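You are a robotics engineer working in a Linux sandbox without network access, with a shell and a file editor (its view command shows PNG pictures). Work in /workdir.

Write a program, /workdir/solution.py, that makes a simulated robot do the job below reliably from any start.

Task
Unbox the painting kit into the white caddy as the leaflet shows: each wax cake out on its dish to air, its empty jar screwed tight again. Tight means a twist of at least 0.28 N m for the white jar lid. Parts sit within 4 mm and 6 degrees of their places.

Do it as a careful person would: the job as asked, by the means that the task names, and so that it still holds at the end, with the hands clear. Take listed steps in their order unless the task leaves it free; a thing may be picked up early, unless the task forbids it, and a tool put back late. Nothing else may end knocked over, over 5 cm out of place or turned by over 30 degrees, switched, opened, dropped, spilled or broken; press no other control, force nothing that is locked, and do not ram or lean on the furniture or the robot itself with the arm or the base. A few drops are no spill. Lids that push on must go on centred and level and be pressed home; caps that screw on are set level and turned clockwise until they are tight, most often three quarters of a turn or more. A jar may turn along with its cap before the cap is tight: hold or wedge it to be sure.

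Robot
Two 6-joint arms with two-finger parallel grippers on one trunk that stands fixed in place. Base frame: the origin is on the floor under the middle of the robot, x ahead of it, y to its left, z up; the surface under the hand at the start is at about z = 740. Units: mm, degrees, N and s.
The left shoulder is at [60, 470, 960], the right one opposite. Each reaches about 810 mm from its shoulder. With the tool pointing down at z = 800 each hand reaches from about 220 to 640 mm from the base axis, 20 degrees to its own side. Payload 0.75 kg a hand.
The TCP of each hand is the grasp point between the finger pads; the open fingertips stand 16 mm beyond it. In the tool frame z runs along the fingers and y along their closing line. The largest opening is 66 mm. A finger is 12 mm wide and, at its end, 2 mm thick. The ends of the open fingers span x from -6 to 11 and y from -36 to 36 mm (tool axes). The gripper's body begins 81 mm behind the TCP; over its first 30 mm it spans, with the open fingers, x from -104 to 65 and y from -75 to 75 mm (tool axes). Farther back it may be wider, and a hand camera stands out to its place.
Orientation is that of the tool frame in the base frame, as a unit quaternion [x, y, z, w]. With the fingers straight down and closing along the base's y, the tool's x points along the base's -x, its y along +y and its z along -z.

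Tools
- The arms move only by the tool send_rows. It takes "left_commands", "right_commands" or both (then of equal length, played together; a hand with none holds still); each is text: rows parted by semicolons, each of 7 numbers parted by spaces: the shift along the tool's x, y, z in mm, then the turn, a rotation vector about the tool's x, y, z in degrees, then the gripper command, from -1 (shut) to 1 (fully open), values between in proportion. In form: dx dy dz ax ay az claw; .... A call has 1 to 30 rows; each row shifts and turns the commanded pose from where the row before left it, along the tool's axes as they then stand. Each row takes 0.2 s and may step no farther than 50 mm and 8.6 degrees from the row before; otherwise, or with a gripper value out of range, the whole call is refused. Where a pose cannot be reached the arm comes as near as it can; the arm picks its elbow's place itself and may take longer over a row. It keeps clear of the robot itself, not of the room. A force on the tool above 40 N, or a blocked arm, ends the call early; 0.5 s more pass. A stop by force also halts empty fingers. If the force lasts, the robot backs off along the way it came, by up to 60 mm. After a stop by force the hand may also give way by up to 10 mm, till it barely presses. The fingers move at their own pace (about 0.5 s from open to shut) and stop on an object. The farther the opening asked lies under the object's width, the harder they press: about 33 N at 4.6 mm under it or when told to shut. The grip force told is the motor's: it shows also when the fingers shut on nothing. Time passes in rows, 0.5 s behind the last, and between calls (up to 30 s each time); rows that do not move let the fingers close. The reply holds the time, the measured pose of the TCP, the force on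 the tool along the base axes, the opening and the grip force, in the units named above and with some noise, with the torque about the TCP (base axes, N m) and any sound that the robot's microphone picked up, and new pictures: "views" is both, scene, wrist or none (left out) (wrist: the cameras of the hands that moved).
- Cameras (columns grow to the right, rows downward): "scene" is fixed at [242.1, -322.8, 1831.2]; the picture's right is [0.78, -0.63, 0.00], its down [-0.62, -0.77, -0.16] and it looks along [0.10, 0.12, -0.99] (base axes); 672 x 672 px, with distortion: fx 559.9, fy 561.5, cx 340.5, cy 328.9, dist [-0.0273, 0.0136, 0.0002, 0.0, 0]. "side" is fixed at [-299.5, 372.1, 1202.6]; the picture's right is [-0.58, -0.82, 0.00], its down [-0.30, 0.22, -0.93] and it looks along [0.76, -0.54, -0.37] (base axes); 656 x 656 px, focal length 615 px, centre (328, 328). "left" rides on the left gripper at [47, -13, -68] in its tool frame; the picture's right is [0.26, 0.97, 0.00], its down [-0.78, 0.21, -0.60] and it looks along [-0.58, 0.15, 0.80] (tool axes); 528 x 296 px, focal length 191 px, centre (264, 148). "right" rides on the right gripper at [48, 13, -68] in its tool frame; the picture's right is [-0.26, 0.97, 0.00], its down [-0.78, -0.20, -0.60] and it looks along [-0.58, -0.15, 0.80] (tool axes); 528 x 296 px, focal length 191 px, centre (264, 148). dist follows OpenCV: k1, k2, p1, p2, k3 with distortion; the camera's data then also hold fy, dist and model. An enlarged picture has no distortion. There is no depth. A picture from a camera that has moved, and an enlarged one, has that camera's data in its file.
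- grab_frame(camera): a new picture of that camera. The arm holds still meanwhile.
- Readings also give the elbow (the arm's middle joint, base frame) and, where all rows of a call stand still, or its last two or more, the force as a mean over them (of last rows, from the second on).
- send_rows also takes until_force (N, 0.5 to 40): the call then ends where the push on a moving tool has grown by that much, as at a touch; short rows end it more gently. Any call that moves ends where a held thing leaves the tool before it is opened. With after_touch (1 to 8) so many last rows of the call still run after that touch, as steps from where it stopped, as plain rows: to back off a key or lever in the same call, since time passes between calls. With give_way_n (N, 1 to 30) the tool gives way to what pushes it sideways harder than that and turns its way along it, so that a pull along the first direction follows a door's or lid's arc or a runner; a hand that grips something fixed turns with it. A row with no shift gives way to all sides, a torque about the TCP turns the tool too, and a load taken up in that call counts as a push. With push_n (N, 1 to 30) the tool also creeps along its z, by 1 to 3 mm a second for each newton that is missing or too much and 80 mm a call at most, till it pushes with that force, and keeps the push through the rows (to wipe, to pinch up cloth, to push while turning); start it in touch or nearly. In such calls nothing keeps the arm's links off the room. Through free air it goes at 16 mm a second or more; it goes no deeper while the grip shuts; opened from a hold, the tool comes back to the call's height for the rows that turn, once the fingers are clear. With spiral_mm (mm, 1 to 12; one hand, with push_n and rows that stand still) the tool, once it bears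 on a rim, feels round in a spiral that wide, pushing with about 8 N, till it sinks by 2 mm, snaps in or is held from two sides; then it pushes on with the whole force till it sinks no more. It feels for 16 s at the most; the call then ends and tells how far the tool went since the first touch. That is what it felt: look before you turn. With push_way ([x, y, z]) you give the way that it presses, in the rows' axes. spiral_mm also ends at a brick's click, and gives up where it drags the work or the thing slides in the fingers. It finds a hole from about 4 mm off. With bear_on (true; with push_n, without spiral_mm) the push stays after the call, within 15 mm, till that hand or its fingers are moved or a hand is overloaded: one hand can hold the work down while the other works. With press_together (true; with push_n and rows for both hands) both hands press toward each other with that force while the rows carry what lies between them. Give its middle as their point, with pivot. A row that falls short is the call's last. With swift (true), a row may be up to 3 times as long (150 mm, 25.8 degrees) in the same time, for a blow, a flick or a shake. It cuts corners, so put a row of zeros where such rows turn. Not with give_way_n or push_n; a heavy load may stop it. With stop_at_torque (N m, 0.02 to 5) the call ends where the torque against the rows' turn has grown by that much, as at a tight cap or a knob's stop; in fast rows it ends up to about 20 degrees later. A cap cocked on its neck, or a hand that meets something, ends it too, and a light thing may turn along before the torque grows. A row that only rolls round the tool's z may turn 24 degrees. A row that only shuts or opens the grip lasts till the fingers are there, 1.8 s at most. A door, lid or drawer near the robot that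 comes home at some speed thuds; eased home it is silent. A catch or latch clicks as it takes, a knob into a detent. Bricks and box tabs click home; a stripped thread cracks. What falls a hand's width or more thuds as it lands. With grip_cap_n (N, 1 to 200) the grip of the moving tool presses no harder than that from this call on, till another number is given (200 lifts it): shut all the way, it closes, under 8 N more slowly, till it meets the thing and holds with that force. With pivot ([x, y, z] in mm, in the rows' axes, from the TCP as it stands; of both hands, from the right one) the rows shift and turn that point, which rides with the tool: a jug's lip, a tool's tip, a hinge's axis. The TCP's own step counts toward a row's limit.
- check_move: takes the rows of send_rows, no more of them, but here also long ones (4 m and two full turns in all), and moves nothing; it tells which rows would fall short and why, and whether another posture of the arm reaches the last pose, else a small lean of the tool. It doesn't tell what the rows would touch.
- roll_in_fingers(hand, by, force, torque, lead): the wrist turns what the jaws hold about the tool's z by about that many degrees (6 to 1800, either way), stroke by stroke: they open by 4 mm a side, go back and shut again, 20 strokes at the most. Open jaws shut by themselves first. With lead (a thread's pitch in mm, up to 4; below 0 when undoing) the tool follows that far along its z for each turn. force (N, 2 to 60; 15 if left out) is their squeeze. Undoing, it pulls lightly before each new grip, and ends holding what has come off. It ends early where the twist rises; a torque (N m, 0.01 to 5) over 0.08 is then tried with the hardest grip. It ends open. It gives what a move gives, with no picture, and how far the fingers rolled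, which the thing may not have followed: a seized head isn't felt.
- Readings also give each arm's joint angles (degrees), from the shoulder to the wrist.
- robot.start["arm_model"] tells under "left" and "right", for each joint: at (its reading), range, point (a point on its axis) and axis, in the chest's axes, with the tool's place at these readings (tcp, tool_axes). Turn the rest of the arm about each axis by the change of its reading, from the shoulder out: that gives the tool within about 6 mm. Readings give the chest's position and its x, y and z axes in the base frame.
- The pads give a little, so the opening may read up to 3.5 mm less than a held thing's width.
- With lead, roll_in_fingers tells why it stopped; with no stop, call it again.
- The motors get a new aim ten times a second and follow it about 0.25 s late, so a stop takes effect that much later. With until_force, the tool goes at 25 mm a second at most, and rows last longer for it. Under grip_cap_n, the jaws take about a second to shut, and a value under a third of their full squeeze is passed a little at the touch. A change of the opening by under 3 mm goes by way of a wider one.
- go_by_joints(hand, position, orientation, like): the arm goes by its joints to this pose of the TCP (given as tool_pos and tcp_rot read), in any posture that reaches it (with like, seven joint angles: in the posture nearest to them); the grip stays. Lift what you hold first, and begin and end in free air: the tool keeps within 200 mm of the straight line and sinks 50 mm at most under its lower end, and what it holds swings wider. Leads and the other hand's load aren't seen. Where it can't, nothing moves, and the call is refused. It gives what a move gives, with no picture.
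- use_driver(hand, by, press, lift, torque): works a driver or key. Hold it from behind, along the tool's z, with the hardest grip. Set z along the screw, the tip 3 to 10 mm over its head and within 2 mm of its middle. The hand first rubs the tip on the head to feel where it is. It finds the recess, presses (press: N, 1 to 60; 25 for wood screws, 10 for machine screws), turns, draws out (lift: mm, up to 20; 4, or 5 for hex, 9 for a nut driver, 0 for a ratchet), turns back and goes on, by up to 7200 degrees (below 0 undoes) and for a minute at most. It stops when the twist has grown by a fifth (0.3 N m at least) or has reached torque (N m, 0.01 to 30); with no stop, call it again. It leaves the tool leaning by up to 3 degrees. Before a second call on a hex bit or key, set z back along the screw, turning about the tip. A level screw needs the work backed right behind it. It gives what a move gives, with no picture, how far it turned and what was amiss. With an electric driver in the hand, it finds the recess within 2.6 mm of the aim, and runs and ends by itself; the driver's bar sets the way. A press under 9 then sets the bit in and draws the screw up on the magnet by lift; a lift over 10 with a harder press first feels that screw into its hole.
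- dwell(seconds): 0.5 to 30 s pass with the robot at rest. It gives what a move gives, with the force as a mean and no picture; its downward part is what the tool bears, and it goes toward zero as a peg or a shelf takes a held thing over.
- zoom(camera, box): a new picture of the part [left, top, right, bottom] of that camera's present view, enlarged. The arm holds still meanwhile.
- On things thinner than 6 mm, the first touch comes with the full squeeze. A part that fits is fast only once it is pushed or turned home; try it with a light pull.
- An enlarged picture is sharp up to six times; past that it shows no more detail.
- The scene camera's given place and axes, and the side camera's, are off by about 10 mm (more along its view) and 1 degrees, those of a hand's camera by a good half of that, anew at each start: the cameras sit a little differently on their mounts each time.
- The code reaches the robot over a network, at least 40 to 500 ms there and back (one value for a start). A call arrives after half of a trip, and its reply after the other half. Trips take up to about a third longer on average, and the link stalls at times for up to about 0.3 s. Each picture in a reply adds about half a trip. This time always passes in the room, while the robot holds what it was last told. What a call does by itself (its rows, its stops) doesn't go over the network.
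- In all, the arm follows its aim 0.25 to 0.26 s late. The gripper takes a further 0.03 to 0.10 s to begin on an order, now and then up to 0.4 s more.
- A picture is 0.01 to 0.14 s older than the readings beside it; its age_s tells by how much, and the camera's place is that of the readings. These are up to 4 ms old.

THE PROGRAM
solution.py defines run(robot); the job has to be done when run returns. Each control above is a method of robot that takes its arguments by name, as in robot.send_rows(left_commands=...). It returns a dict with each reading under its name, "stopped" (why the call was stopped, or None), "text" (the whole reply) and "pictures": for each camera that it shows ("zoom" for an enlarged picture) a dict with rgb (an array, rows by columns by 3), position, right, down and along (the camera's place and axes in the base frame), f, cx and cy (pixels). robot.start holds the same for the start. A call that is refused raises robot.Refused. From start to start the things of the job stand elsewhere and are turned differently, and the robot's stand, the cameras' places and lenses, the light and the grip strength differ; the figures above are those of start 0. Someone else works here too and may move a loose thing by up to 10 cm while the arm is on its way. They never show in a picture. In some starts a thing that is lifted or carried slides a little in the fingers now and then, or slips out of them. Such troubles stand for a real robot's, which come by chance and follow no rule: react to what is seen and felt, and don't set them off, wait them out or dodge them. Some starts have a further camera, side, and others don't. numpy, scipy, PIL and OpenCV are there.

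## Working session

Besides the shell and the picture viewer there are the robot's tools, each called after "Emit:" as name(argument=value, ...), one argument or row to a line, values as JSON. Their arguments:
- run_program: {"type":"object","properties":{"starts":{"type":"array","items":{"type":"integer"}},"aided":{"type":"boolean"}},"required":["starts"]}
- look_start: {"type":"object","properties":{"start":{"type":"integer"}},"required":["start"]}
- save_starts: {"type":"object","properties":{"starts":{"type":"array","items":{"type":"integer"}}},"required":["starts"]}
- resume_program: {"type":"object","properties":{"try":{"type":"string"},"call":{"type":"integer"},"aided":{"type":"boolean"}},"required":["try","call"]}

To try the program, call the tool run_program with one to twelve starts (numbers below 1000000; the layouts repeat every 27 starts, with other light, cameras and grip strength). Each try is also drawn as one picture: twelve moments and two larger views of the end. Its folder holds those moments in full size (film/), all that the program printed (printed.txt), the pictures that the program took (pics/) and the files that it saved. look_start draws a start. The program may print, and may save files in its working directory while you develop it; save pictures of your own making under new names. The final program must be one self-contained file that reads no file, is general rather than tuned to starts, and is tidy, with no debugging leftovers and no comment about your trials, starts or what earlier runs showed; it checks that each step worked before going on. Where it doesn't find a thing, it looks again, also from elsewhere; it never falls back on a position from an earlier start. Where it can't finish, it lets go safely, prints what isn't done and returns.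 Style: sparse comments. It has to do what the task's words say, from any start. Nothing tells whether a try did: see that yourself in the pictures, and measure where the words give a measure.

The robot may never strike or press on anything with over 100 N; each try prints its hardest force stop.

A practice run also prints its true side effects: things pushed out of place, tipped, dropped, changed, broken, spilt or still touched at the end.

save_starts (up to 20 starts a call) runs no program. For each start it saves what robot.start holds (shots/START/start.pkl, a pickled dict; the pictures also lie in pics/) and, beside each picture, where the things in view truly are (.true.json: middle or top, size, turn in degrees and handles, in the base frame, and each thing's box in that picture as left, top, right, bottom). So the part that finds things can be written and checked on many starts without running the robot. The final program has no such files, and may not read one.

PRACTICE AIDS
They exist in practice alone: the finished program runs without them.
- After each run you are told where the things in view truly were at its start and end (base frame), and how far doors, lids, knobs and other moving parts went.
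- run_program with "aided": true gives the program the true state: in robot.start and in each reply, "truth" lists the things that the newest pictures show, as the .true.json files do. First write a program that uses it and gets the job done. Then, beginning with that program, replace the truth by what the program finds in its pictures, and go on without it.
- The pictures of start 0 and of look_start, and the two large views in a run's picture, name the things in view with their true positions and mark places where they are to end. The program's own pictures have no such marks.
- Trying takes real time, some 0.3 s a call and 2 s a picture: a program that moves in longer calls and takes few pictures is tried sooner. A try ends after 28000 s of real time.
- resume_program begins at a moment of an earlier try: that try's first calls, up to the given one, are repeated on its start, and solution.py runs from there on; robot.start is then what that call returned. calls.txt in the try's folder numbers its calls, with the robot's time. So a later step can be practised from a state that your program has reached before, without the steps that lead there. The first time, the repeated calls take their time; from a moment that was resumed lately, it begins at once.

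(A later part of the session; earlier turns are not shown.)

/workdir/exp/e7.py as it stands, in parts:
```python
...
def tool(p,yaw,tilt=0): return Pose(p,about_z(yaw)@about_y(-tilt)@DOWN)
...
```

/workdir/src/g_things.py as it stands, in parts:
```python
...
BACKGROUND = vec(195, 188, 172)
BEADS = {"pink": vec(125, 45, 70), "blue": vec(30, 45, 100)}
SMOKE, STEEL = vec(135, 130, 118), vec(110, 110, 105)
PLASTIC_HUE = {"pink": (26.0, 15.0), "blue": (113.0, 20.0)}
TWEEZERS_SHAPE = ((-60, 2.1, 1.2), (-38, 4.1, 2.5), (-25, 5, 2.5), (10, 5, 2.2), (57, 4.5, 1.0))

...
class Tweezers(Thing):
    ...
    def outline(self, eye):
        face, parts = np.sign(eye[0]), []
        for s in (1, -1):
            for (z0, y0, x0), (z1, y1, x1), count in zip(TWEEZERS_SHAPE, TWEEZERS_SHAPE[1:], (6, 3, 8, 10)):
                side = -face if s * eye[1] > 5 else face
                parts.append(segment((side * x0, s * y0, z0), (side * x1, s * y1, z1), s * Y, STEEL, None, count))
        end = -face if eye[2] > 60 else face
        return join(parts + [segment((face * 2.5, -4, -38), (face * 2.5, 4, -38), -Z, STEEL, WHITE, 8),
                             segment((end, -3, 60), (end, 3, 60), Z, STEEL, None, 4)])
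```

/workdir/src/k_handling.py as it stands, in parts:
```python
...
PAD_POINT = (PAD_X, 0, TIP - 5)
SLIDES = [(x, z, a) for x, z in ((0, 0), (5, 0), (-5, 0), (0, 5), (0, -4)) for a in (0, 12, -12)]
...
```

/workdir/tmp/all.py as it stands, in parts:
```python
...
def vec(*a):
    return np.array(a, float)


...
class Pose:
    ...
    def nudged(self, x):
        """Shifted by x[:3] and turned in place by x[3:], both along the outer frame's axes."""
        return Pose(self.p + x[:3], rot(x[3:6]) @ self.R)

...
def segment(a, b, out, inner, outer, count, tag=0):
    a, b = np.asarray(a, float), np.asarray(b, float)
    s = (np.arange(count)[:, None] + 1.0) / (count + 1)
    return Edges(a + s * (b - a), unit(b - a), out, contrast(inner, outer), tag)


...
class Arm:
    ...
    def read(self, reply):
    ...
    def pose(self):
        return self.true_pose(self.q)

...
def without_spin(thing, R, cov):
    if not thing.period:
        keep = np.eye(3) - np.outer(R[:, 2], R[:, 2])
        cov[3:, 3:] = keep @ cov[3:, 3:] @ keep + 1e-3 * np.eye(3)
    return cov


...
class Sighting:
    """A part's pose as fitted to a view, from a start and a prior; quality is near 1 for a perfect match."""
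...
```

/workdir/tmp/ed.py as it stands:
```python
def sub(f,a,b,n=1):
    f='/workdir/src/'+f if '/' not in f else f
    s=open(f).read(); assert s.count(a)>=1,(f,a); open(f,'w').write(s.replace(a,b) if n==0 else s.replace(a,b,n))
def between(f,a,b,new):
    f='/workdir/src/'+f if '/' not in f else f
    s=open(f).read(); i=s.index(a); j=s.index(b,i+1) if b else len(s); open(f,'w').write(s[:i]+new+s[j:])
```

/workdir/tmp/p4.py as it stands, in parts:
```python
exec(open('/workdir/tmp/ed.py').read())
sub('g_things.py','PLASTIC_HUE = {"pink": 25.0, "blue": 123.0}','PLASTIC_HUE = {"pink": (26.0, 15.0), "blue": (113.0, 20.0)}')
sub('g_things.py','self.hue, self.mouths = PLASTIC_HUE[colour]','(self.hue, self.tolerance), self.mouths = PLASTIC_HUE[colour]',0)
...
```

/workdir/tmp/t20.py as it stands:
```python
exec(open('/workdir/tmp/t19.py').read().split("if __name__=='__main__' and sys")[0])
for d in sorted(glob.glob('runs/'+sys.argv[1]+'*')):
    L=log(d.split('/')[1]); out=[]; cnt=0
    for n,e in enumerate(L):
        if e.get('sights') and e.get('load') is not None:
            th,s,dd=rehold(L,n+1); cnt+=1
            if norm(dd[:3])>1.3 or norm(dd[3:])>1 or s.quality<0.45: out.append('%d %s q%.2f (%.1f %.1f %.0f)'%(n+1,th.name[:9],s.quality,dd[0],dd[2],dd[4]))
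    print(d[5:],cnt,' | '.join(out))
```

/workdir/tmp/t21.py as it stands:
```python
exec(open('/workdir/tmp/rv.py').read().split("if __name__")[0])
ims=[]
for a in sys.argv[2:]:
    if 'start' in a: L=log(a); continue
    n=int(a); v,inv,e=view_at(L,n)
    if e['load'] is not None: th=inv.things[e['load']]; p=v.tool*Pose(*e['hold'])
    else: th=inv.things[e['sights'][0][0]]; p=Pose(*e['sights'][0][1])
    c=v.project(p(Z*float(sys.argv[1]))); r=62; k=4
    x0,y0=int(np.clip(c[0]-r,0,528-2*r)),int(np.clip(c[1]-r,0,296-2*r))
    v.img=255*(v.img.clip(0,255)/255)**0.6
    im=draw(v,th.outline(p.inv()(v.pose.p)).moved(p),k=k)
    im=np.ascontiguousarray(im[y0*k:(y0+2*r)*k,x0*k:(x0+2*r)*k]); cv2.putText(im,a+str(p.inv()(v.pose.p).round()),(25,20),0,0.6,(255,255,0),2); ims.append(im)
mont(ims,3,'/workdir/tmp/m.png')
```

```bash
cd /workdir && cat src/l_jars.py src/i_plan.py
```

```text
# ---------------------------------------------------------------- the jars' lids

TIGHT = 0.39
PITCH = 3.0
ON_GLASS = Pose((-PAD_X, 0, -TIP - 3.5))
AXIS_POINT = ON_GLASS.inv().p


class Defeat(Exception):
    """The job cannot be finished."""


class Screwing:
    """One hand holds a jar by its lid, while the other takes the glass from below and turns it."""

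    def __init__(self, hands, move):
        self.hands, self.move, self.stock, self.rig = hands, move, hands.stock, hands.rig
        self.jar, self.holder = move.thing, move.arm
        self.turner = next(arm for arm in self.rig.arms.values() if arm is not self.holder)

    def run(self):
        self.hands.make_known(self.turner)
        self.hands.pick(self.move)
        self.holder.grip(0, 200)
        self.holder.held_width = self.holder.width
        try:
            cake = self.cake_inside(self.meet())
            if cake:
                self.empty(cake)
            self.tighten()
        finally:
            self.withdraw()
        self.jar.tight = True
        if cake:
            self.hands.set_down(self.holder)
        else:
            self.hands.place(self.move)

    def fits(self, arm, q):
        return q is not None and (q > Q_LOW + 8).all() and (q < Q_HIGH - 8).all() and abs(q[4]) > 18 and clear_of_stand(arm.side, q)

    def postures(self):
        """Poses and joint angles at which the hands face each other, their fingers in line and the jar's mouth raised."""
        options = []
        for x, y, turn, spin in itertools.product((-137, -60), (0, 70), (-25, 0, 25), range(0, 360, 15)):
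            middle = self.rig.site.poses["caddy"]((x, self.rig.from_base.p[1] + y * self.holder.side, 1010))
            pose = Pose(middle, about_z(90 * self.holder.side + turn) @ about_y(62) @ about_z(spin))
            lid = pose * self.holder.hold.inv()
            for flip in (0, 180):
                glass = aligned(self.jar, pose, ON_GLASS, lid * Pose(R=about_z(flip)))
                stops = (self.holder, lid), (self.turner, glass), (self.turner, glass * Pose(-Z * 80))
                qs = [arm.joints_for(tool, exact=False) for arm, tool in stops]
                if all(self.fits(arm, q) for (arm, _), q in zip(stops, qs)):
                    options.append((wrist_strain(qs[0]) + wrist_strain(qs[1]), len(options), lid, glass, qs[:2]))
        if not options:
            raise Trouble("the hands cannot meet at the jar")
        return min(options)[2:]

    def glass(self, back=0.0, like=None):
        """The turning hand's pose on the glass, or so far behind it."""
        return aligned(self.jar, self.holder.pose * self.holder.hold, Pose(-Z * back) * ON_GLASS, like or self.turner.pose)

    def meet(self):
        """Brings the hands together, and gives a view of the jar from below."""
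        hands, holder, turner = self.hands, self.holder, self.turner
        lid, glass, (q_lid, q_glass) = self.postures()
        hands.travel(holder, holder.joints_for(lid, q_lid))
        hands.check_hold(holder, 0.4)
        turner.opening = 56
        hands.travel(turner, turner.joints_for(self.glass(80, glass), q_glass))
        hands.move(turner, self.glass(30, glass))
        return turner.picture()

    def cake_inside(self, view):
        """The missing cake that shows through the glass, if any."""
        uv = view.project((self.holder.pose * self.holder.hold)(np.mgrid[-9:10:3, -9:10:3, -8:-7].reshape(3, -1).T))
        shares = {view.sample(uv, view.tint(t)).mean(): t for t in self.stock.things if isinstance(t, Cake) and t.pose is None}
        return shares[max(shares)] if shares and max(shares) > 0.35 else None

    def take_glass(self, force):
        turner = self.turner
        if turner.opening > 0:
            if norm(self.glass().p - turner.pose.p) > 12:
                turner.settle(self.glass(22), (1.5, 2.0, 2.0), AXIS_POINT, 3)
                self.hands.move(turner, self.glass(), 5)
            turner.settle(self.glass(), (1.1, 1.2, 1.5), AXIS_POINT, 4)
        turner.grip(0, force)
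        if not 34.5 < turner.width < 40.5 or not self.hands.still_holds(self.holder):
            raise Trouble("the second hand missed the jar")

    def twist(self):
        """The torque between the hands, as the mean of what both arms read."""
        return (self.holder.torque - self.turner.torque) @ self.turner.told.R[:, 2] / 2

    def roll(self, by, step, pitch=0.0, start=None, **options):
        """Turns the hand about the jar's axis; tells whether it went all the way."""
        turner, path, q = self.turner, [], self.turner.q
        start = (start or turner.pose) * ON_GLASS.inv()
        for turn in np.linspace(0, by, int(abs(by) / step) + 2)[1:]:
            q = turner.joints_for(start * Pose(Z * pitch * turn / 360, about_z(turn)) * ON_GLASS, q)
            path.append(q)
        return turner.follow(path, False, **options)

    def room(self, way):
        """How many degrees the turning hand can still roll this way."""
        return 162 + way * self.turner.side * self.turner.q[5]

    def regrip(self, way, force):
        """Lets go of the glass, rolls back as far as the wrist goes, and takes hold again."""
        self.turner.grip(50)
        self.roll(-way * self.room(-way), 7.5, start=self.glass(3))
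        self.take_glass(force)

    def strain(self):
        """Twists in small steps; tells whether the twist reached its mark before the glass had turned much."""
        turner, first, readings = self.turner, self.turner.q[5], [0.0]
        while abs(turner.q[5] - first) < 14 and len(readings) < 30:
            step = 0.0 if readings[-1] > TIGHT else float(np.clip(8 * (TIGHT - readings[-1]), 0.7, 2.0))
            self.rig.send(turner.rows([turner.aim - np.eye(6)[5] * turner.side * step]), [turner])
            readings.append(self.twist())
            if min(readings[-2:]) > TIGHT - 0.04 and np.mean(readings[-2:]) > TIGHT:
                return turner.width > 34.5
        return False

    def tighten(self):
        for _ in range(9):
            if self.room(1) < 30:
                self.regrip(1, 200)
            else:
                self.take_glass(200)
            if self.strain():
                return
            if self.twist() < 0.2:
                self.turner.grip(0, 12)
                self.roll(self.room(1), 4, PITCH, stop_at_torque=0.15)
            self.turner.grip(48)
        raise Trouble("the lid does not get tight")

    def gap(self):
        """How far the glass has been drawn from the lid."""
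        return -((self.holder.pose * self.holder.hold).inv() * self.turner.pose)(AXIS_POINT)[2]

    def comes_off(self):
        """Pulls lightly at the glass; if the thread holds, the hand goes back."""
        turner, before, pose = self.turner, self.gap(), self.turner.pose
        turner.move(pose * Pose(-Z * 12), 3, free=False)
        if self.gap() > before + 6:
            return True
        turner.move(pose, 3, free=False)
        return False

    def unscrew(self):
        """Takes the glass off the lid; gives both arms' joint angles as they were when it came off."""
        turner = self.turner
        self.roll(self.room(1), 7.5)
        self.take_glass(200)
        for _ in range(5):
            self.roll(-20, 2.0)
            self.roll(-self.room(-1), 7, PITCH)
            if turner.width < 34.5:
                raise Trouble("the jar does not open")
            joints = self.holder.q, turner.q
            if self.comes_off():
                return joints
            self.regrip(-1, 200)
        raise Trouble("the jar does not open")

    def pouring(self, spot, turn, spin, obstacles):
        """The cost and the joint angles of tipping the glass over a spot, as low as the hand allows."""
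        turner, path, heights = self.turner, [self.turner.q], []
        shape = np.vstack([hand_shape(turner.side, 38)[0][::4], ON_GLASS.inv()(cylinder(20, -15, 13).skin(10))])
        way = about_z(heading(spot - self.rig.from_base(shoulder(turner.side))) + turn)
        for pitch in np.linspace(80, 145, 12):
            R = way @ about_y(pitch) @ about_z(spin)
            tool = Pose(spot - R @ (AXIS_POINT + Z * 12), R)
            points = tool(shape)
            height = spot[2] + 9 - points[:, 2].min()
            while obstacles.distance(points + Z * height).min() < 8:
                height += 5
            q = turner.joints_for(tool.shifted(Z * height), path[-1] * (1, 1, 1, 1, 1, bool(heights)), False)
            if not self.fits(turner, q):
                return NEVER, None
            path.append(q)
            heights.append(height)
        if min(turner.true_pose(q).R[2, 2] for q in np.linspace(*path[:2], 9)) < 0.12:
            return NEVER, None
        return np.mean(heights[4:]) / 6 + np.mean([wrist_strain(q) for q in path]), path[1:]

    def way_to_pour(self):
        planner, cake = self.stock.planner, self.stock.things[0]
        obstacles = planner.obstacles(self.jar)
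        spots = planner.free_spots(cake, obstacles, 0, True, 22)
        ways = [self.pouring(s.p - Z * cake.half, turn, spin, obstacles.near(s.p, 300))
                for s in spots for turn in (-50, -25, 25, 50) for spin in (0, 90, -90)]
        cost, path = min(ways, key=lambda w: w[0], default=(NEVER, None))
        if cost == NEVER:
            raise Trouble("there is no room to empty the jar")
        return path

    def pour(self, path):
        self.hands.travel(self.turner, path[0])
        self.turner.follow([q for a, b in zip(path, path[1:]) for q in np.linspace(a, b, 3)[1:]] + path[-1:] * 5, False)

    def empty(self, cake):
        """Opens the jar, tips the cake out at a free spot, and sets the glass back on its lid."""
        hands, holder, turner = self.hands, self.holder, self.turner
        path = self.way_to_pour()
        q_lid, q_glass = self.unscrew()
        axis, self.jar.pose = turner.pose.R[:, 2], None
        with hands.regardless():
            hands.move(turner, turner.pose.shifted(-35 * axis), 6)
            hands.move(holder, holder.pose.shifted(60 * axis))
            hands.travel(holder, parked(holder))
            for _ in range(2):
                if cake.pose is None:
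                    self.pour(path)
                    hands.rise(turner, 70)
                    hands.travel(turner, parked(turner))
                    self.stock.survey()
        for _ in range(6):
            with hands.regardless():
                return self.close(q_lid, q_glass)
        self.abandon()

    def engage(self, seat):
        """Guides the glass into its lid; seat is the turning hand's pose there, in the other hand's frame."""
        turner, point, before, stalls = self.turner, AXIS_POINT + Z * 12, NEVER, 0
        for _ in range(22):
            miss, axis = turner.miss(self.holder.pose * seat, point), turner.pose.R[:, 2]
            left = miss[:3] @ axis
            if left < 0.7:
                return
            off = miss[:3] - left * axis
            advance = min(left + 0.5, 2.0) if norm(off) < 1.0 or not 6 < left < 9 else 0.2
            stalls, before = stalls + (advance > 1) if before - left < 0.4 else 0, left
            if stalls > 2:
                break
            turner.creep(point, np.r_[0.8 * off + advance * axis, 0.4 * miss[3:]], (0.45, 0.45, 0.6))
        turner.feel_in(axis)

    def close(self, q_lid, q_glass):
        """Sets the glass on its lid, and turns it till the thread holds."""
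        hands, holder, turner = self.hands, self.holder, self.turner
        if norm(holder.q - q_lid) > 10:
            hands.travel(holder, q_lid)
        seat = holder.true_pose(q_lid).inv() * turner.true_pose(q_glass)
        if norm(turner.q[:5] - q_glass[:5]) > 15:
            hands.travel(turner, turner.joints_for(holder.pose * seat * Pose(-Z * 70), q_glass))
        hands.move(turner, holder.pose * seat * Pose(-Z * 15), 6)
        self.engage(seat)
        self.roll(self.room(1), 5, PITCH, turner.pose * Pose(Z * 3.5), stop_at_torque=0.25)
        if self.comes_off():
            self.roll(-self.room(-1), 7.5, start=turner.pose * Pose(-Z * 5))
            raise Trouble("the lid's thread did not catch")

    def abandon(self):
        """Lays the glass down, and leaves the other hand to do the same with the lid."""
        hands, holder, turner = self.hands, self.holder, self.turner
        holder.hold = holder.hold * Pose(Z * 19)
        hands.move(turner, turner.pose * Pose(-Z * 35), 6)
        hands.travel(holder, parked(holder))
        self.pour(self.way_to_pour())
        turner.grip(56)
        raise Defeat("the jar cannot be closed again")

    def withdraw(self):
        turner = self.turner
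        if norm(turner.q - parked(turner)) > 10:
            turner.grip(56)
            self.hands.move(turner, turner.pose * Pose(-Z * 75))
            self.hands.travel(turner, parked(turner))


def wrist_strain(q):
    return norm(q[3:] / (60, 70, 110)) ** 2


# ---------------------------------------------------------------- choosing an arm, a grip and a way

STAND = box((-300, 165), (-600, 600), (0, 835))
CAMERA_SIGHT = vec(-0.58, 0, 0.81)


@functools.lru_cache(maxsize=None)
def hand_shape(side, width):
    """Points on the hand, and the room that each is to be given."""
    points = []
    for s in (1, -1):
        for back in (0, 2.5, 5, 8, 11, 15, 19, 24, 29, 35, 42, 50, 58, 66):
            near_in, near_out, far_in, far_out = finger_section(s, width, back)
            points += [np.linspace(near_in, far_in, 4), np.linspace(near_out, far_out, 5)]
    body = box((-33, 25), (-75, 75), (-110, -81)) + box((42, 68), (-13 * side - 12, -13 * side + 12), (-96, -68))
    body += box((-35, 35), (-40, 40), (-200, -110)) + box((-23, 23), (-21, 21), (-16, 16)).moved(Pose((-83.5, 0, -130), about_y(-25)))
    points = np.vstack(points + [body.skin(14)])
    return points, np.clip(0.1 * (4 - points[:, 2]), 0, 7)


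def clear_of_stand(side, q):
    return STAND.distance([chain(side, q)[2]])[0] > 60


def aligned(thing, pose, grip, tool):
    """The tool's pose for this grip on a part at this pose, spun to lie nearest to the given tool."""
    spin = heading(pose.R.T @ tool.R[:, 1]) - heading(grip.R[:, 1])
    if thing.period:
        spin = thing.period * round(spin / thing.period)
    return pose * Pose(R=about_z(spin)) * grip


def way_in(tool):
    """Upward, in the plane of the fingers."""
    return unit(Z - tool.R[:, 1] * tool.R[2, 1])


class Stop:
    """A tool pose at which a part is taken or left, with the opening of the fingers there."""

    def __init__(self, tool, q, opening, cost):
        self.tool, self.q, self.opening, self.cost = tool, q, opening, cost


class Transfer:
    def __init__(self, thing, arm, grip, pick, goal, drop, final):
        self.thing, self.arm, self.grip, self.pick, self.goal, self.drop, self.final = thing, arm, grip, pick, goal, drop, final
        self.cost = grip.cost + pick.cost + drop.cost


class Planner:
    def __init__(self, rig, things):
        self.rig, self.things, self.foreign = rig, things, None

    def bodies(self, *without):
        return sum((t.body() for t in self.things if t.pose is not None and t not in without), Solids())

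    def obstacles(self, *without):
        return self.bodies(*without) + self.rig.site.solids() + STAND.moved(self.rig.from_base)

    def intrusion(self, points):
        """How deep points reach into the room over unknown things that stand round the board."""
        cells = (points[:, :2] + FIELD) / FOREIGN_CELL
        depth = ndimage.map_coordinates(self.foreign, cells.T, order=1, mode="nearest") + 12
        return float(np.minimum(depth, TABLE + 150 - points[:, 2]).max(initial=0))

    def posture_cost(self, q, tool):
        if q is None or (q < Q_LOW + 7).any() or (q > Q_HIGH - 7).any() or q[2] < 38 or abs(q[4]) < 14 or abs(q[3]) > 120:
            return NEVER
        sight = angle(tool.R @ CAMERA_SIGHT, -Z)
        strain = vec(70 - q[2], 32 - abs(q[4]), abs(q[5]) - 145, abs(q[3]) - 20, sight - 25) / (16, 9, 12, 50, 22)
        return float((np.maximum(strain, 0) ** 2).sum()) + (q[4] < 0)

    def room_cost(self, arm, thing, pose, tool, width, obstacles):
        """The best opening of the fingers at this pose, and the cost of how narrow things are there."""
        obstacles, best = obstacles.near(tool((0, 0, -70)), 190), (NEVER, OPEN)
        for spare, extra in ((12, 0), (8, 0.6), (5, 2.5)):
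            points, room = hand_shape(arm.side, min(width + spare, OPEN))
            points = tool(points)
            rising = [points + way_in(tool) * h for h in (0, 3, 12, 28)]
            gaps = [(obstacles.distance(p) - room).min() for p in rising]
            gap = min(gaps)
            if gap > 0.3 and min((thing.body(pose).distance(p) - 0.3 * room).min() for p in rising[::2]) > 0.5:
                cost = extra + 0.5 * max(5 - min(gaps[1:]), 0) ** 2 + 0.5 * self.intrusion(points)
                best = min(best, (cost, min(width + spare, OPEN)))
            if gap > 2.5 or gap < -4:
                break
        hidden = obstacles.hides([pose.p + Z * thing.depth(pose.R)], tool((47, 0, -68)) + 30 * Z)[0]
        return best[0] + 6 * hidden, best[1]

    def stop(self, arm, thing, pose, grip, obstacles, limit=NEVER):
        """The best way for an arm to have this grip on a part at this pose, or None."""
        if not thing.period:
            pose = Pose(pose.p, about_z(heading(pose.R[:, 2])) @ about_y(angle(pose.R[:, 2], Z)))
        tools = [pose * Pose(R=about_z(spin)) * grip.pose for spin in np.arange(0, 360, thing.period or 10)]
        tools = [t for t in tools if t.R[2, 2] < -0.3 and abs(t.R[2, 1]) < 0.42]
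        joints = [arm.joints_for(t, exact=False) for t in tools]
        costs = [self.posture_cost(q, t) + 12 * t.R[2, 1] ** 2 for q, t in zip(joints, tools)]
        best = None
        for k in np.argsort(costs):
            if costs[k] >= limit:
                break
            over = tools[k].shifted(way_in(tools[k]) * max(hover_height(thing, pose, tools[k]), thing.sink + 24))
            if self.posture_cost(arm.joints_for(over, joints[k], False), over) < NEVER:
                cost, opening = self.room_cost(arm, thing, pose, tools[k], grip.width, obstacles)
                if costs[k] + cost < limit:
                    limit, best = costs[k] + cost, Stop(tools[k], joints[k], opening, costs[k] + cost)
        return best

    def picks(self, thing, pose, obstacles):
        found = [(arm, grip, self.stop(arm, thing, pose, grip, obstacles, 60)) for arm in self.rig.arms.values() for grip in thing.grips]
        return [f for f in found if f[2]]

    def best(self, thing, picks, goals, obstacles, final, drops):
        """The cheapest transfer by one of these picks to one of these poses; drops keeps what has been worked out."""
        best = None
        for arm, grip, pick in sorted(picks, key=lambda p: p[1].cost + p[2].cost):
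            for goal in goals:
                if best is None or grip.cost + pick.cost < best.cost:
                    if (arm, grip, goal) not in drops:
                        drops[arm, grip, goal] = self.stop(arm, thing, goal.shifted(Z * thing.fall * final), grip, obstacles, 60)
                    drop = drops[arm, grip, goal]
                    if drop and (best is None or grip.cost + pick.cost + drop.cost < best.cost):
                        best = Transfer(thing, arm, grip, pick, goal, drop, final)
        return best

    def free_spots(self, thing, obstacles, lean, in_cartons, room=14):
        """Poses at which a part can be set down with room round it; a lying part turns its top end to a shoulder."""
        site, poses = self.rig.site, []
        spots = [site.poses["caddy"]((-137, y, BOARD)) for y in range(-120, 121, 30)]
        if in_cartons:
            spots += [site.poses[side + " carton"]((x, y, FLOOR)) for side in SIDE for x in (-85, -30, 25, 80) for y in (-55, 0, 55)]
        for p in spots:
            turns = [heading(self.rig.from_base(shoulder(s)) - p) for s in (1, -1)] if lean else {0.0, thing.yaw}
            turns = [*turns, 90, -90] if thing.half > 50 else turns
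            poses += [Pose(p + Z * thing.depth(R), R) for R in (about_z(turn) @ about_y(lean) for turn in turns)]
        return [p for p in poses if self.room_round(thing, p, obstacles) > room]

    def room_round(self, thing, pose, obstacles):
        tall = obstacles[obstacles.centre[:, 2] + obstacles.half.min(1) > FLOOR + 1]
        return tall.distance(pose(thing.solids.skin(8))).min()

    def lift_way(self, thing, obstacles):
        """The direction in which a part comes up most freely, and how deep it would still cut into something."""
        skin, near = thing.pose(thing.solids.skin(5)), obstacles.near(thing.pose.p, thing.half + 70)
        start = min(near.distance(skin).min(), 0)
        ways = [Z] + [unit(Z + slope * flat(a)) for slope in (0.4, 0.9) for a in range(0, 360, 45)]
        cuts = [max(start - min(near.distance(skin + h * way).min() for h in (3, 6, 10, 16, 24)), 0) for way in ways]
        k = int(np.argmin([max(c, 0.4) + 2 * (1 - w[2]) for c, w in zip(cuts, ways)]))
        return ways[k], cuts[k]

    def free_goals(self, thing):
        others = [t for t in self.things if t is not thing and t.pose is not None]
        skin = thing.solids.skin(6)
        return [g for g in thing.goals(self.rig.site)
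                if all(t.body().distance(g(skin) + h * Z).min() > 0 for t in others for h in (0, 12, 30))]

    def toward_goal(self, thing, obstacles):
        """The next transfer that takes a part to its place: straight there, or to where another grip can take over."""
        goals, drops = self.free_goals(thing), {}
        if not goals or self.lift_way(thing, obstacles)[1] > 1.5:
            return None
        picks = self.picks(thing, thing.pose, obstacles)
        best = self.best(thing, picks, goals, obstacles, True, drops)
        cost = best.cost if best else NEVER
        enough = 11
        for lean, in_cartons in [(lean, far) for lean in thing.leans[:1] + thing.lying for far in (False, True)]:
            for spot in self.free_spots(thing, obstacles, lean, in_cartons) if picks and cost > enough else ():
                first = self.best(thing, picks, [spot], obstacles, False, drops)
                if first and first.cost + 7 < cost and norm(spot.minus(thing.pose)) > 25:
                    second = self.best(thing, self.picks(thing, spot, obstacles), goals, obstacles, True, drops)
                    if second and first.cost + second.cost + 6 < cost:
                        best, cost = first, first.cost + second.cost + 6
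            enough = 30
        if best:
            best.total = cost
        return best

    def aside(self, thing, clear_of):
        """A transfer that takes a part out of the way of a point."""
        obstacles = self.obstacles(thing)
        if self.lift_way(thing, obstacles)[1] > 2.5:
            return None
        picks = self.picks(thing, thing.pose, obstacles)
        spots = [s for s in self.free_spots(thing, obstacles, thing.leans[0], True) if norm(s.p - clear_of) > 90]
        return self.best(thing, picks, spots, obstacles, False, {})

    def next_transfer(self, thing):
        best = self.toward_goal(thing, self.obstacles(thing))
        if best and best.total < 30:
            return best
        points = [thing.pose.p] + [g.p for g in thing.goals(self.rig.site)]
        loose = [(t.body().distance(points).min(), k) for k, t in enumerate(self.things) if t is not thing and t.pose and not t.placed]
        for gap, k in sorted(loose):
            if gap < thing.solids.half[:, :2].max() + 22:
                move = self.aside(self.things[k], thing.pose.p)
                if move and (best is None or move.cost + 12 < best.total):
                    return move
        return best

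    def route(self, arm, goal):
        """Joint angles from where the arm is to the goal, raised in between as far as it takes to keep clear."""
        points = hand_shape(arm.side, round(max(arm.width, arm.opening)))[0][::5]
        if arm.load:
            points = np.vstack([points, arm.hold(arm.load.solids.skin(12))])
        obstacles, best = self.obstacles(arm.load), (NEVER, None)
        for lift in (0, 4, 8, 14, 22, 32):
            count = int(np.abs((goal - arm.q) / (4.5, 4.5, 5, 7, 7, 7)).max() * 1.15 + lift / 2) + 3
            share, edge = np.linspace(0, 1, count + 1), min(lift / 2.5 / count, 0.4) + 1e-9
            path = arm.q + np.outer(smooth((share - 0.6 * edge) / (1 - 1.2 * edge)), goal - arm.q)
            path[:, 1] -= lift * smooth(np.minimum(share, 1 - share) / edge)
            tools = [arm.true_pose(q) for q in path]
            clouds = np.array([t(points) for t in tools])
            gaps = vec(*[min(obstacles.near(t.p, 260).distance(c).min(), 30 - self.intrusion(c)) for t, c in zip(tools, clouds)])
            wanted = np.minimum(*[gaps[k] + 0.3 * np.linalg.norm(clouds - clouds[k], axis=2).max(1) for k in (0, -1)]).clip(None, 28)
            lack = (wanted - gaps).max() if path[:, 1].min() > Q_LOW[1] + 2 else NEVER
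            if lack < best[0] - 1:
                best = lack, path[1:]
            if lack < 4:
                break
        return list(best[1])


def smooth(share):
    t = np.clip(share, 0, 1)
    return 0.3 * t + 0.7 * (3 - 2 * t) * t * t


def hover_height(thing, pose, tool):
    """How far over a grip the fingertips are well clear of the part."""
    return float(max(pose.p[2] + thing.depth(-pose.R) - tool((PAD_X, 0, TIP))[2], 6) + 24)
```

```bash
cd /workdir && cat > tmp/p5.py <<'EOF'
exec(open('/workdir/tmp/ed.py').read())
between('k_handling.py','        axes = np.kron(np.eye(2), tool.R)','        if best.quality > 0.4:','''        axes = np.kron(np.eye(2), tool.R)

        def fit(start, shift, lean):
            lever = np.eye(6)
            lever[:3, 3:] = np.radians(np.cross(np.eye(3), start.p - tool(PAD_POINT))).T
            spread = lever @ axes * vec(shift, 0.2, shift, 0.6 * lean + 0.2, lean, 0.6 * lean + 0.2)
            return Sighting(thing, view, around, start, without_spin(thing, start.R, spread @ spread.T), 2.0 + shift)

        best = fit(pose, 0.5, 0.35)
        if best.quality < 0.97 - margin:
            starts = [pose.nudged(axes @ vec(x, 0, z, 0, a, 0)) for x, z, a in SLIDES]
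            other = max((fit(s, 3, 4) for s in starts), key=lambda s: s.evidence)
            if other.quality > best.quality + margin and other.evidence > best.evidence * (1 + margin) + 4:
                best = other
''')
EOF
python3 tmp/p5.py; python3 tmp/t20.py '02[234]'; python3 tmp/t21.py 50 023_start32 171 159 162 023_start33 153 024_start31 430 023_start35 164
```

```text
022_start27 52 
022_start29 44 295 jar q0.86 (3.7 -0.1 7)
022_start30 38 311 blue tube q0.77 (1.0 4.3 7) | 441 blue tube q0.78 (0.4 4.2 5) | 472 blue tube q0.80 (2.3 -4.5 -1)
022_start32 36 421 blue tube q0.91 (-1.0 1.9 -3)
023_start27 10 
023_start32 12 79 blue tube q0.89 (0.4 1.0 -3) | 81 blue tube q0.90 (-0.2 1.2 -2)
023_start33 10 
023_start35 10 
024_start29 8 
024_start31 27 266 blue tube q0.87 (-0.9 2.3 -0)
024_start39 32 
024_start45 27 
```

View /workdir/tmp/m.png

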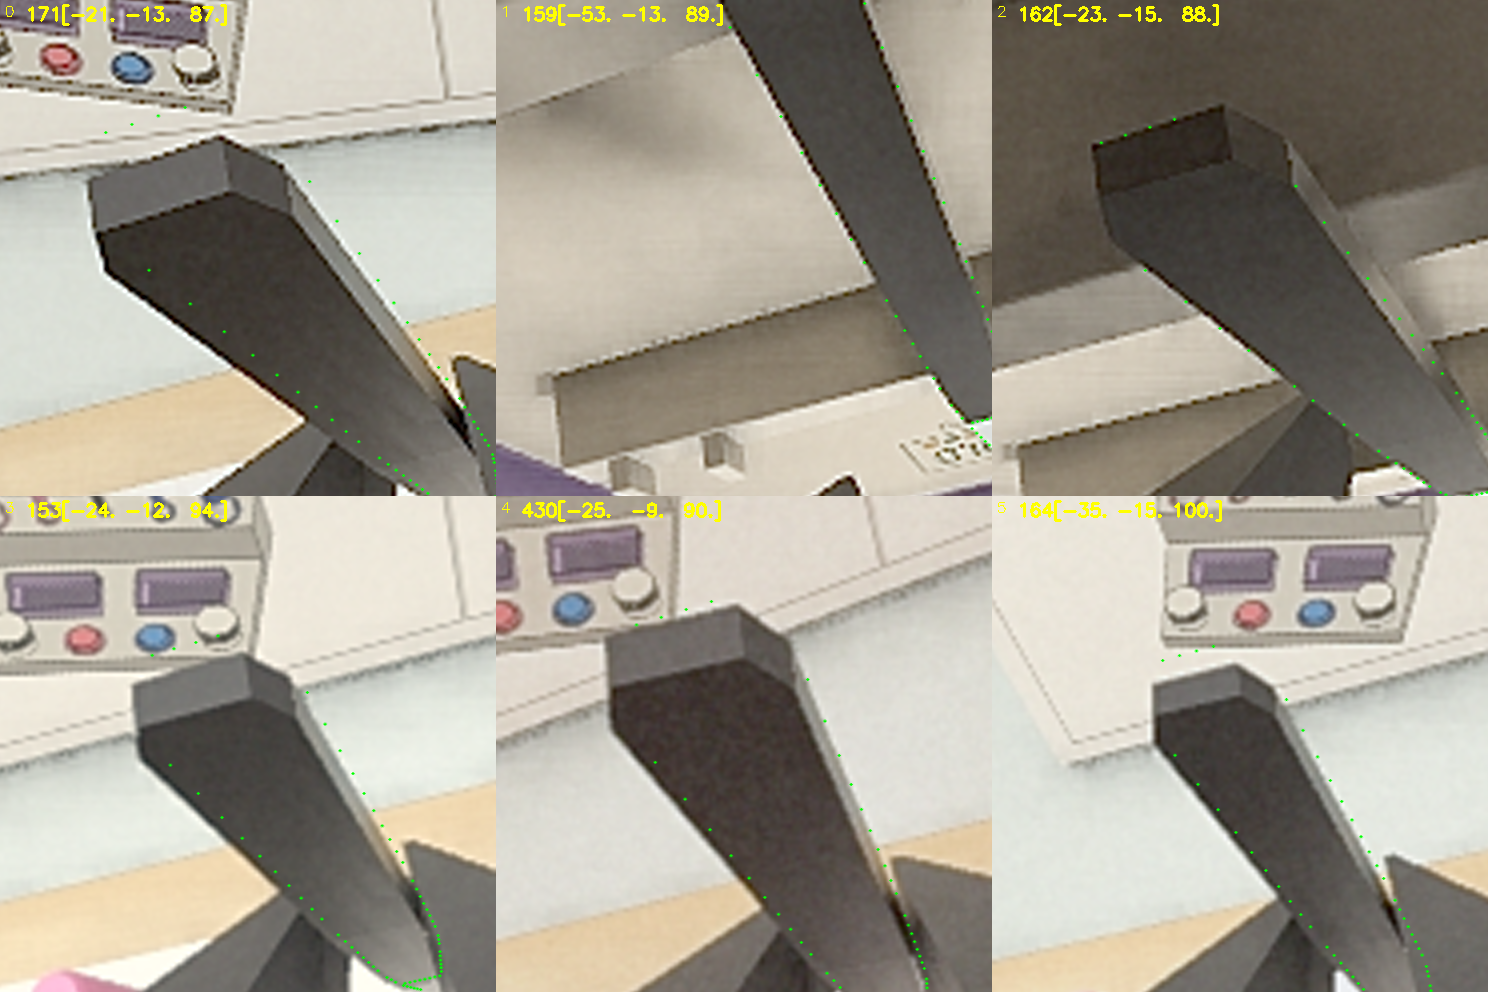

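```bash
cd /workdir && python3 - <<'EOF'
exec(open('/workdir/tmp/ed.py').read())
sub('g_things.py','(57, 4.5, 1.0))','(57, 4.5, 1.5))')
sub('g_things.py','segment((end, -3, 60), (end, 3, 60), Z','segment((1.5 * end, -2.5, 60), (1.5 * end, 2.5, 60), Z')
sub('g_things.py','"blue": vec(30, 45, 100)}','"blue": vec(40, 48, 80)}')
EOF
python3 tmp/t21.py 10 022_start30 311 441 472 022_start32 421 023_start32 79 024_start31 266; python3 tmp/t20.py '02[234]'; grep -n "hold\|TRANSFER" runs/022_start30/out.txt | grep -A4 "blue tube" | cut -c1-200
```

```text
022_start27 52 
022_start29 44 295 jar q0.86 (3.7 -0.1 7)
022_start30 38 311 blue tube q0.78 (2.1 3.7 9) | 441 blue tube q0.78 (0.5 4.2 5) | 472 blue tube q0.80 (2.3 -4.5 -1)
022_start32 36 421 blue tube q0.91 (-1.1 1.9 -3)
023_start27 10 
023_start32 12 79 blue tube q0.89 (0.2 1.4 -2) | 81 blue tube q0.90 (-0.3 1.3 -2)
023_start33 10 
023_start35 10 
024_start29 8 
024_start31 27 266 blue tube q0.87 (-0.9 2.3 -0)
024_start39 32 
024_start45 27 373 tweezers q0.44 (-0.4 -0.0 0)
247:TRANSFER 299 t 549.0 real 785 blue tube right 12 12 [ -37.2  -373.92  780.  ] -> [  65. -105.  803.] final 0+0 q [ 16.  15. 125. -20.  43. -77.] [  39.   37.   80.  -10.   56. -135.]
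257:  hold q 0.76 shown 0.57 d [-4.82  0.01  2.5   0.01 -8.8   0.  ] w 23.9 [  58.8  -103.58  849.48] tilt 8.9 err [-4.2   0.42 -4.52] true tilt 0 yaw 11.0
259:  hold q 0.71 shown 0.55 d [-0.32 -0.01 -0.23 -0.03  0.08 -0.01] w 23.9 [  64.53 -104.91  834.32] tilt 0.2 err [-4.47  0.09 -4.68] true tilt 9 yaw 11.0
262:  hold q 0.87 shown 0.55 d [-0.36 -0.01 -0.31 -0.02  0.09 -0.01] w 23.9 [  62.34 -105.11  833.27] tilt 0.0 err [-4.66 -0.11 -4.73] true tilt 11 yaw 11.0
265:  hold q 0.79 shown 0.55 d [-0.12  0.01 -0.16  0.02  0.03  0.01] w 23.9 [  65.29 -105.63  834.54] tilt 0.2 err [-5.71  0.37 -4.46] true tilt 10 yaw 11.0
--
297:TRANSFER 431 t 686.9 real 985 blue tube right 12 12 [-138.25 -137.74  776.01] -> [  65. -105.  803.] final 0+0 q [  56.   16.  126.  -17.   34. -121.] [  39.   37.   80.  -10.   56. -134.]
307:  hold q 0.75 shown 0.56 d [-0.24 -0.04  4.66 -0.07  4.34 -0.01] w 23.9 [  65.76 -105.15  848.2 ] tilt 4.2 err [ 0.76  0.85 -4.8 ] true tilt 0 yaw -96.0
309:  hold q 0.62 shown 0.57 d [-0.03 -0.01  0.07 -0.02  0.03 -0.  ] w 23.9 [  64.15 -104.91  833.81] tilt 0.1 err [ 0.15  0.09 -5.19] true tilt 4 yaw -96.0
312:  hold q 0.87 shown 0.55 d [-3.16 -0.   -0.74 -0.01 -8.99 -0.01] w 23.9 [  61.45 -104.37  834.07] tilt 8.9 err [-3.55  0.63 -4.93] true tilt 5 yaw -96.0
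315:  hold q 0.82 shown 0.53 d [ 3.38  0.01 -4.16  0.03  1.06  0.01] w 23.9 [  67.2  -104.22  839.61] tilt 0.9 err [ 2.2   0.78 -0.39] true tilt 6 yaw -96.0
```

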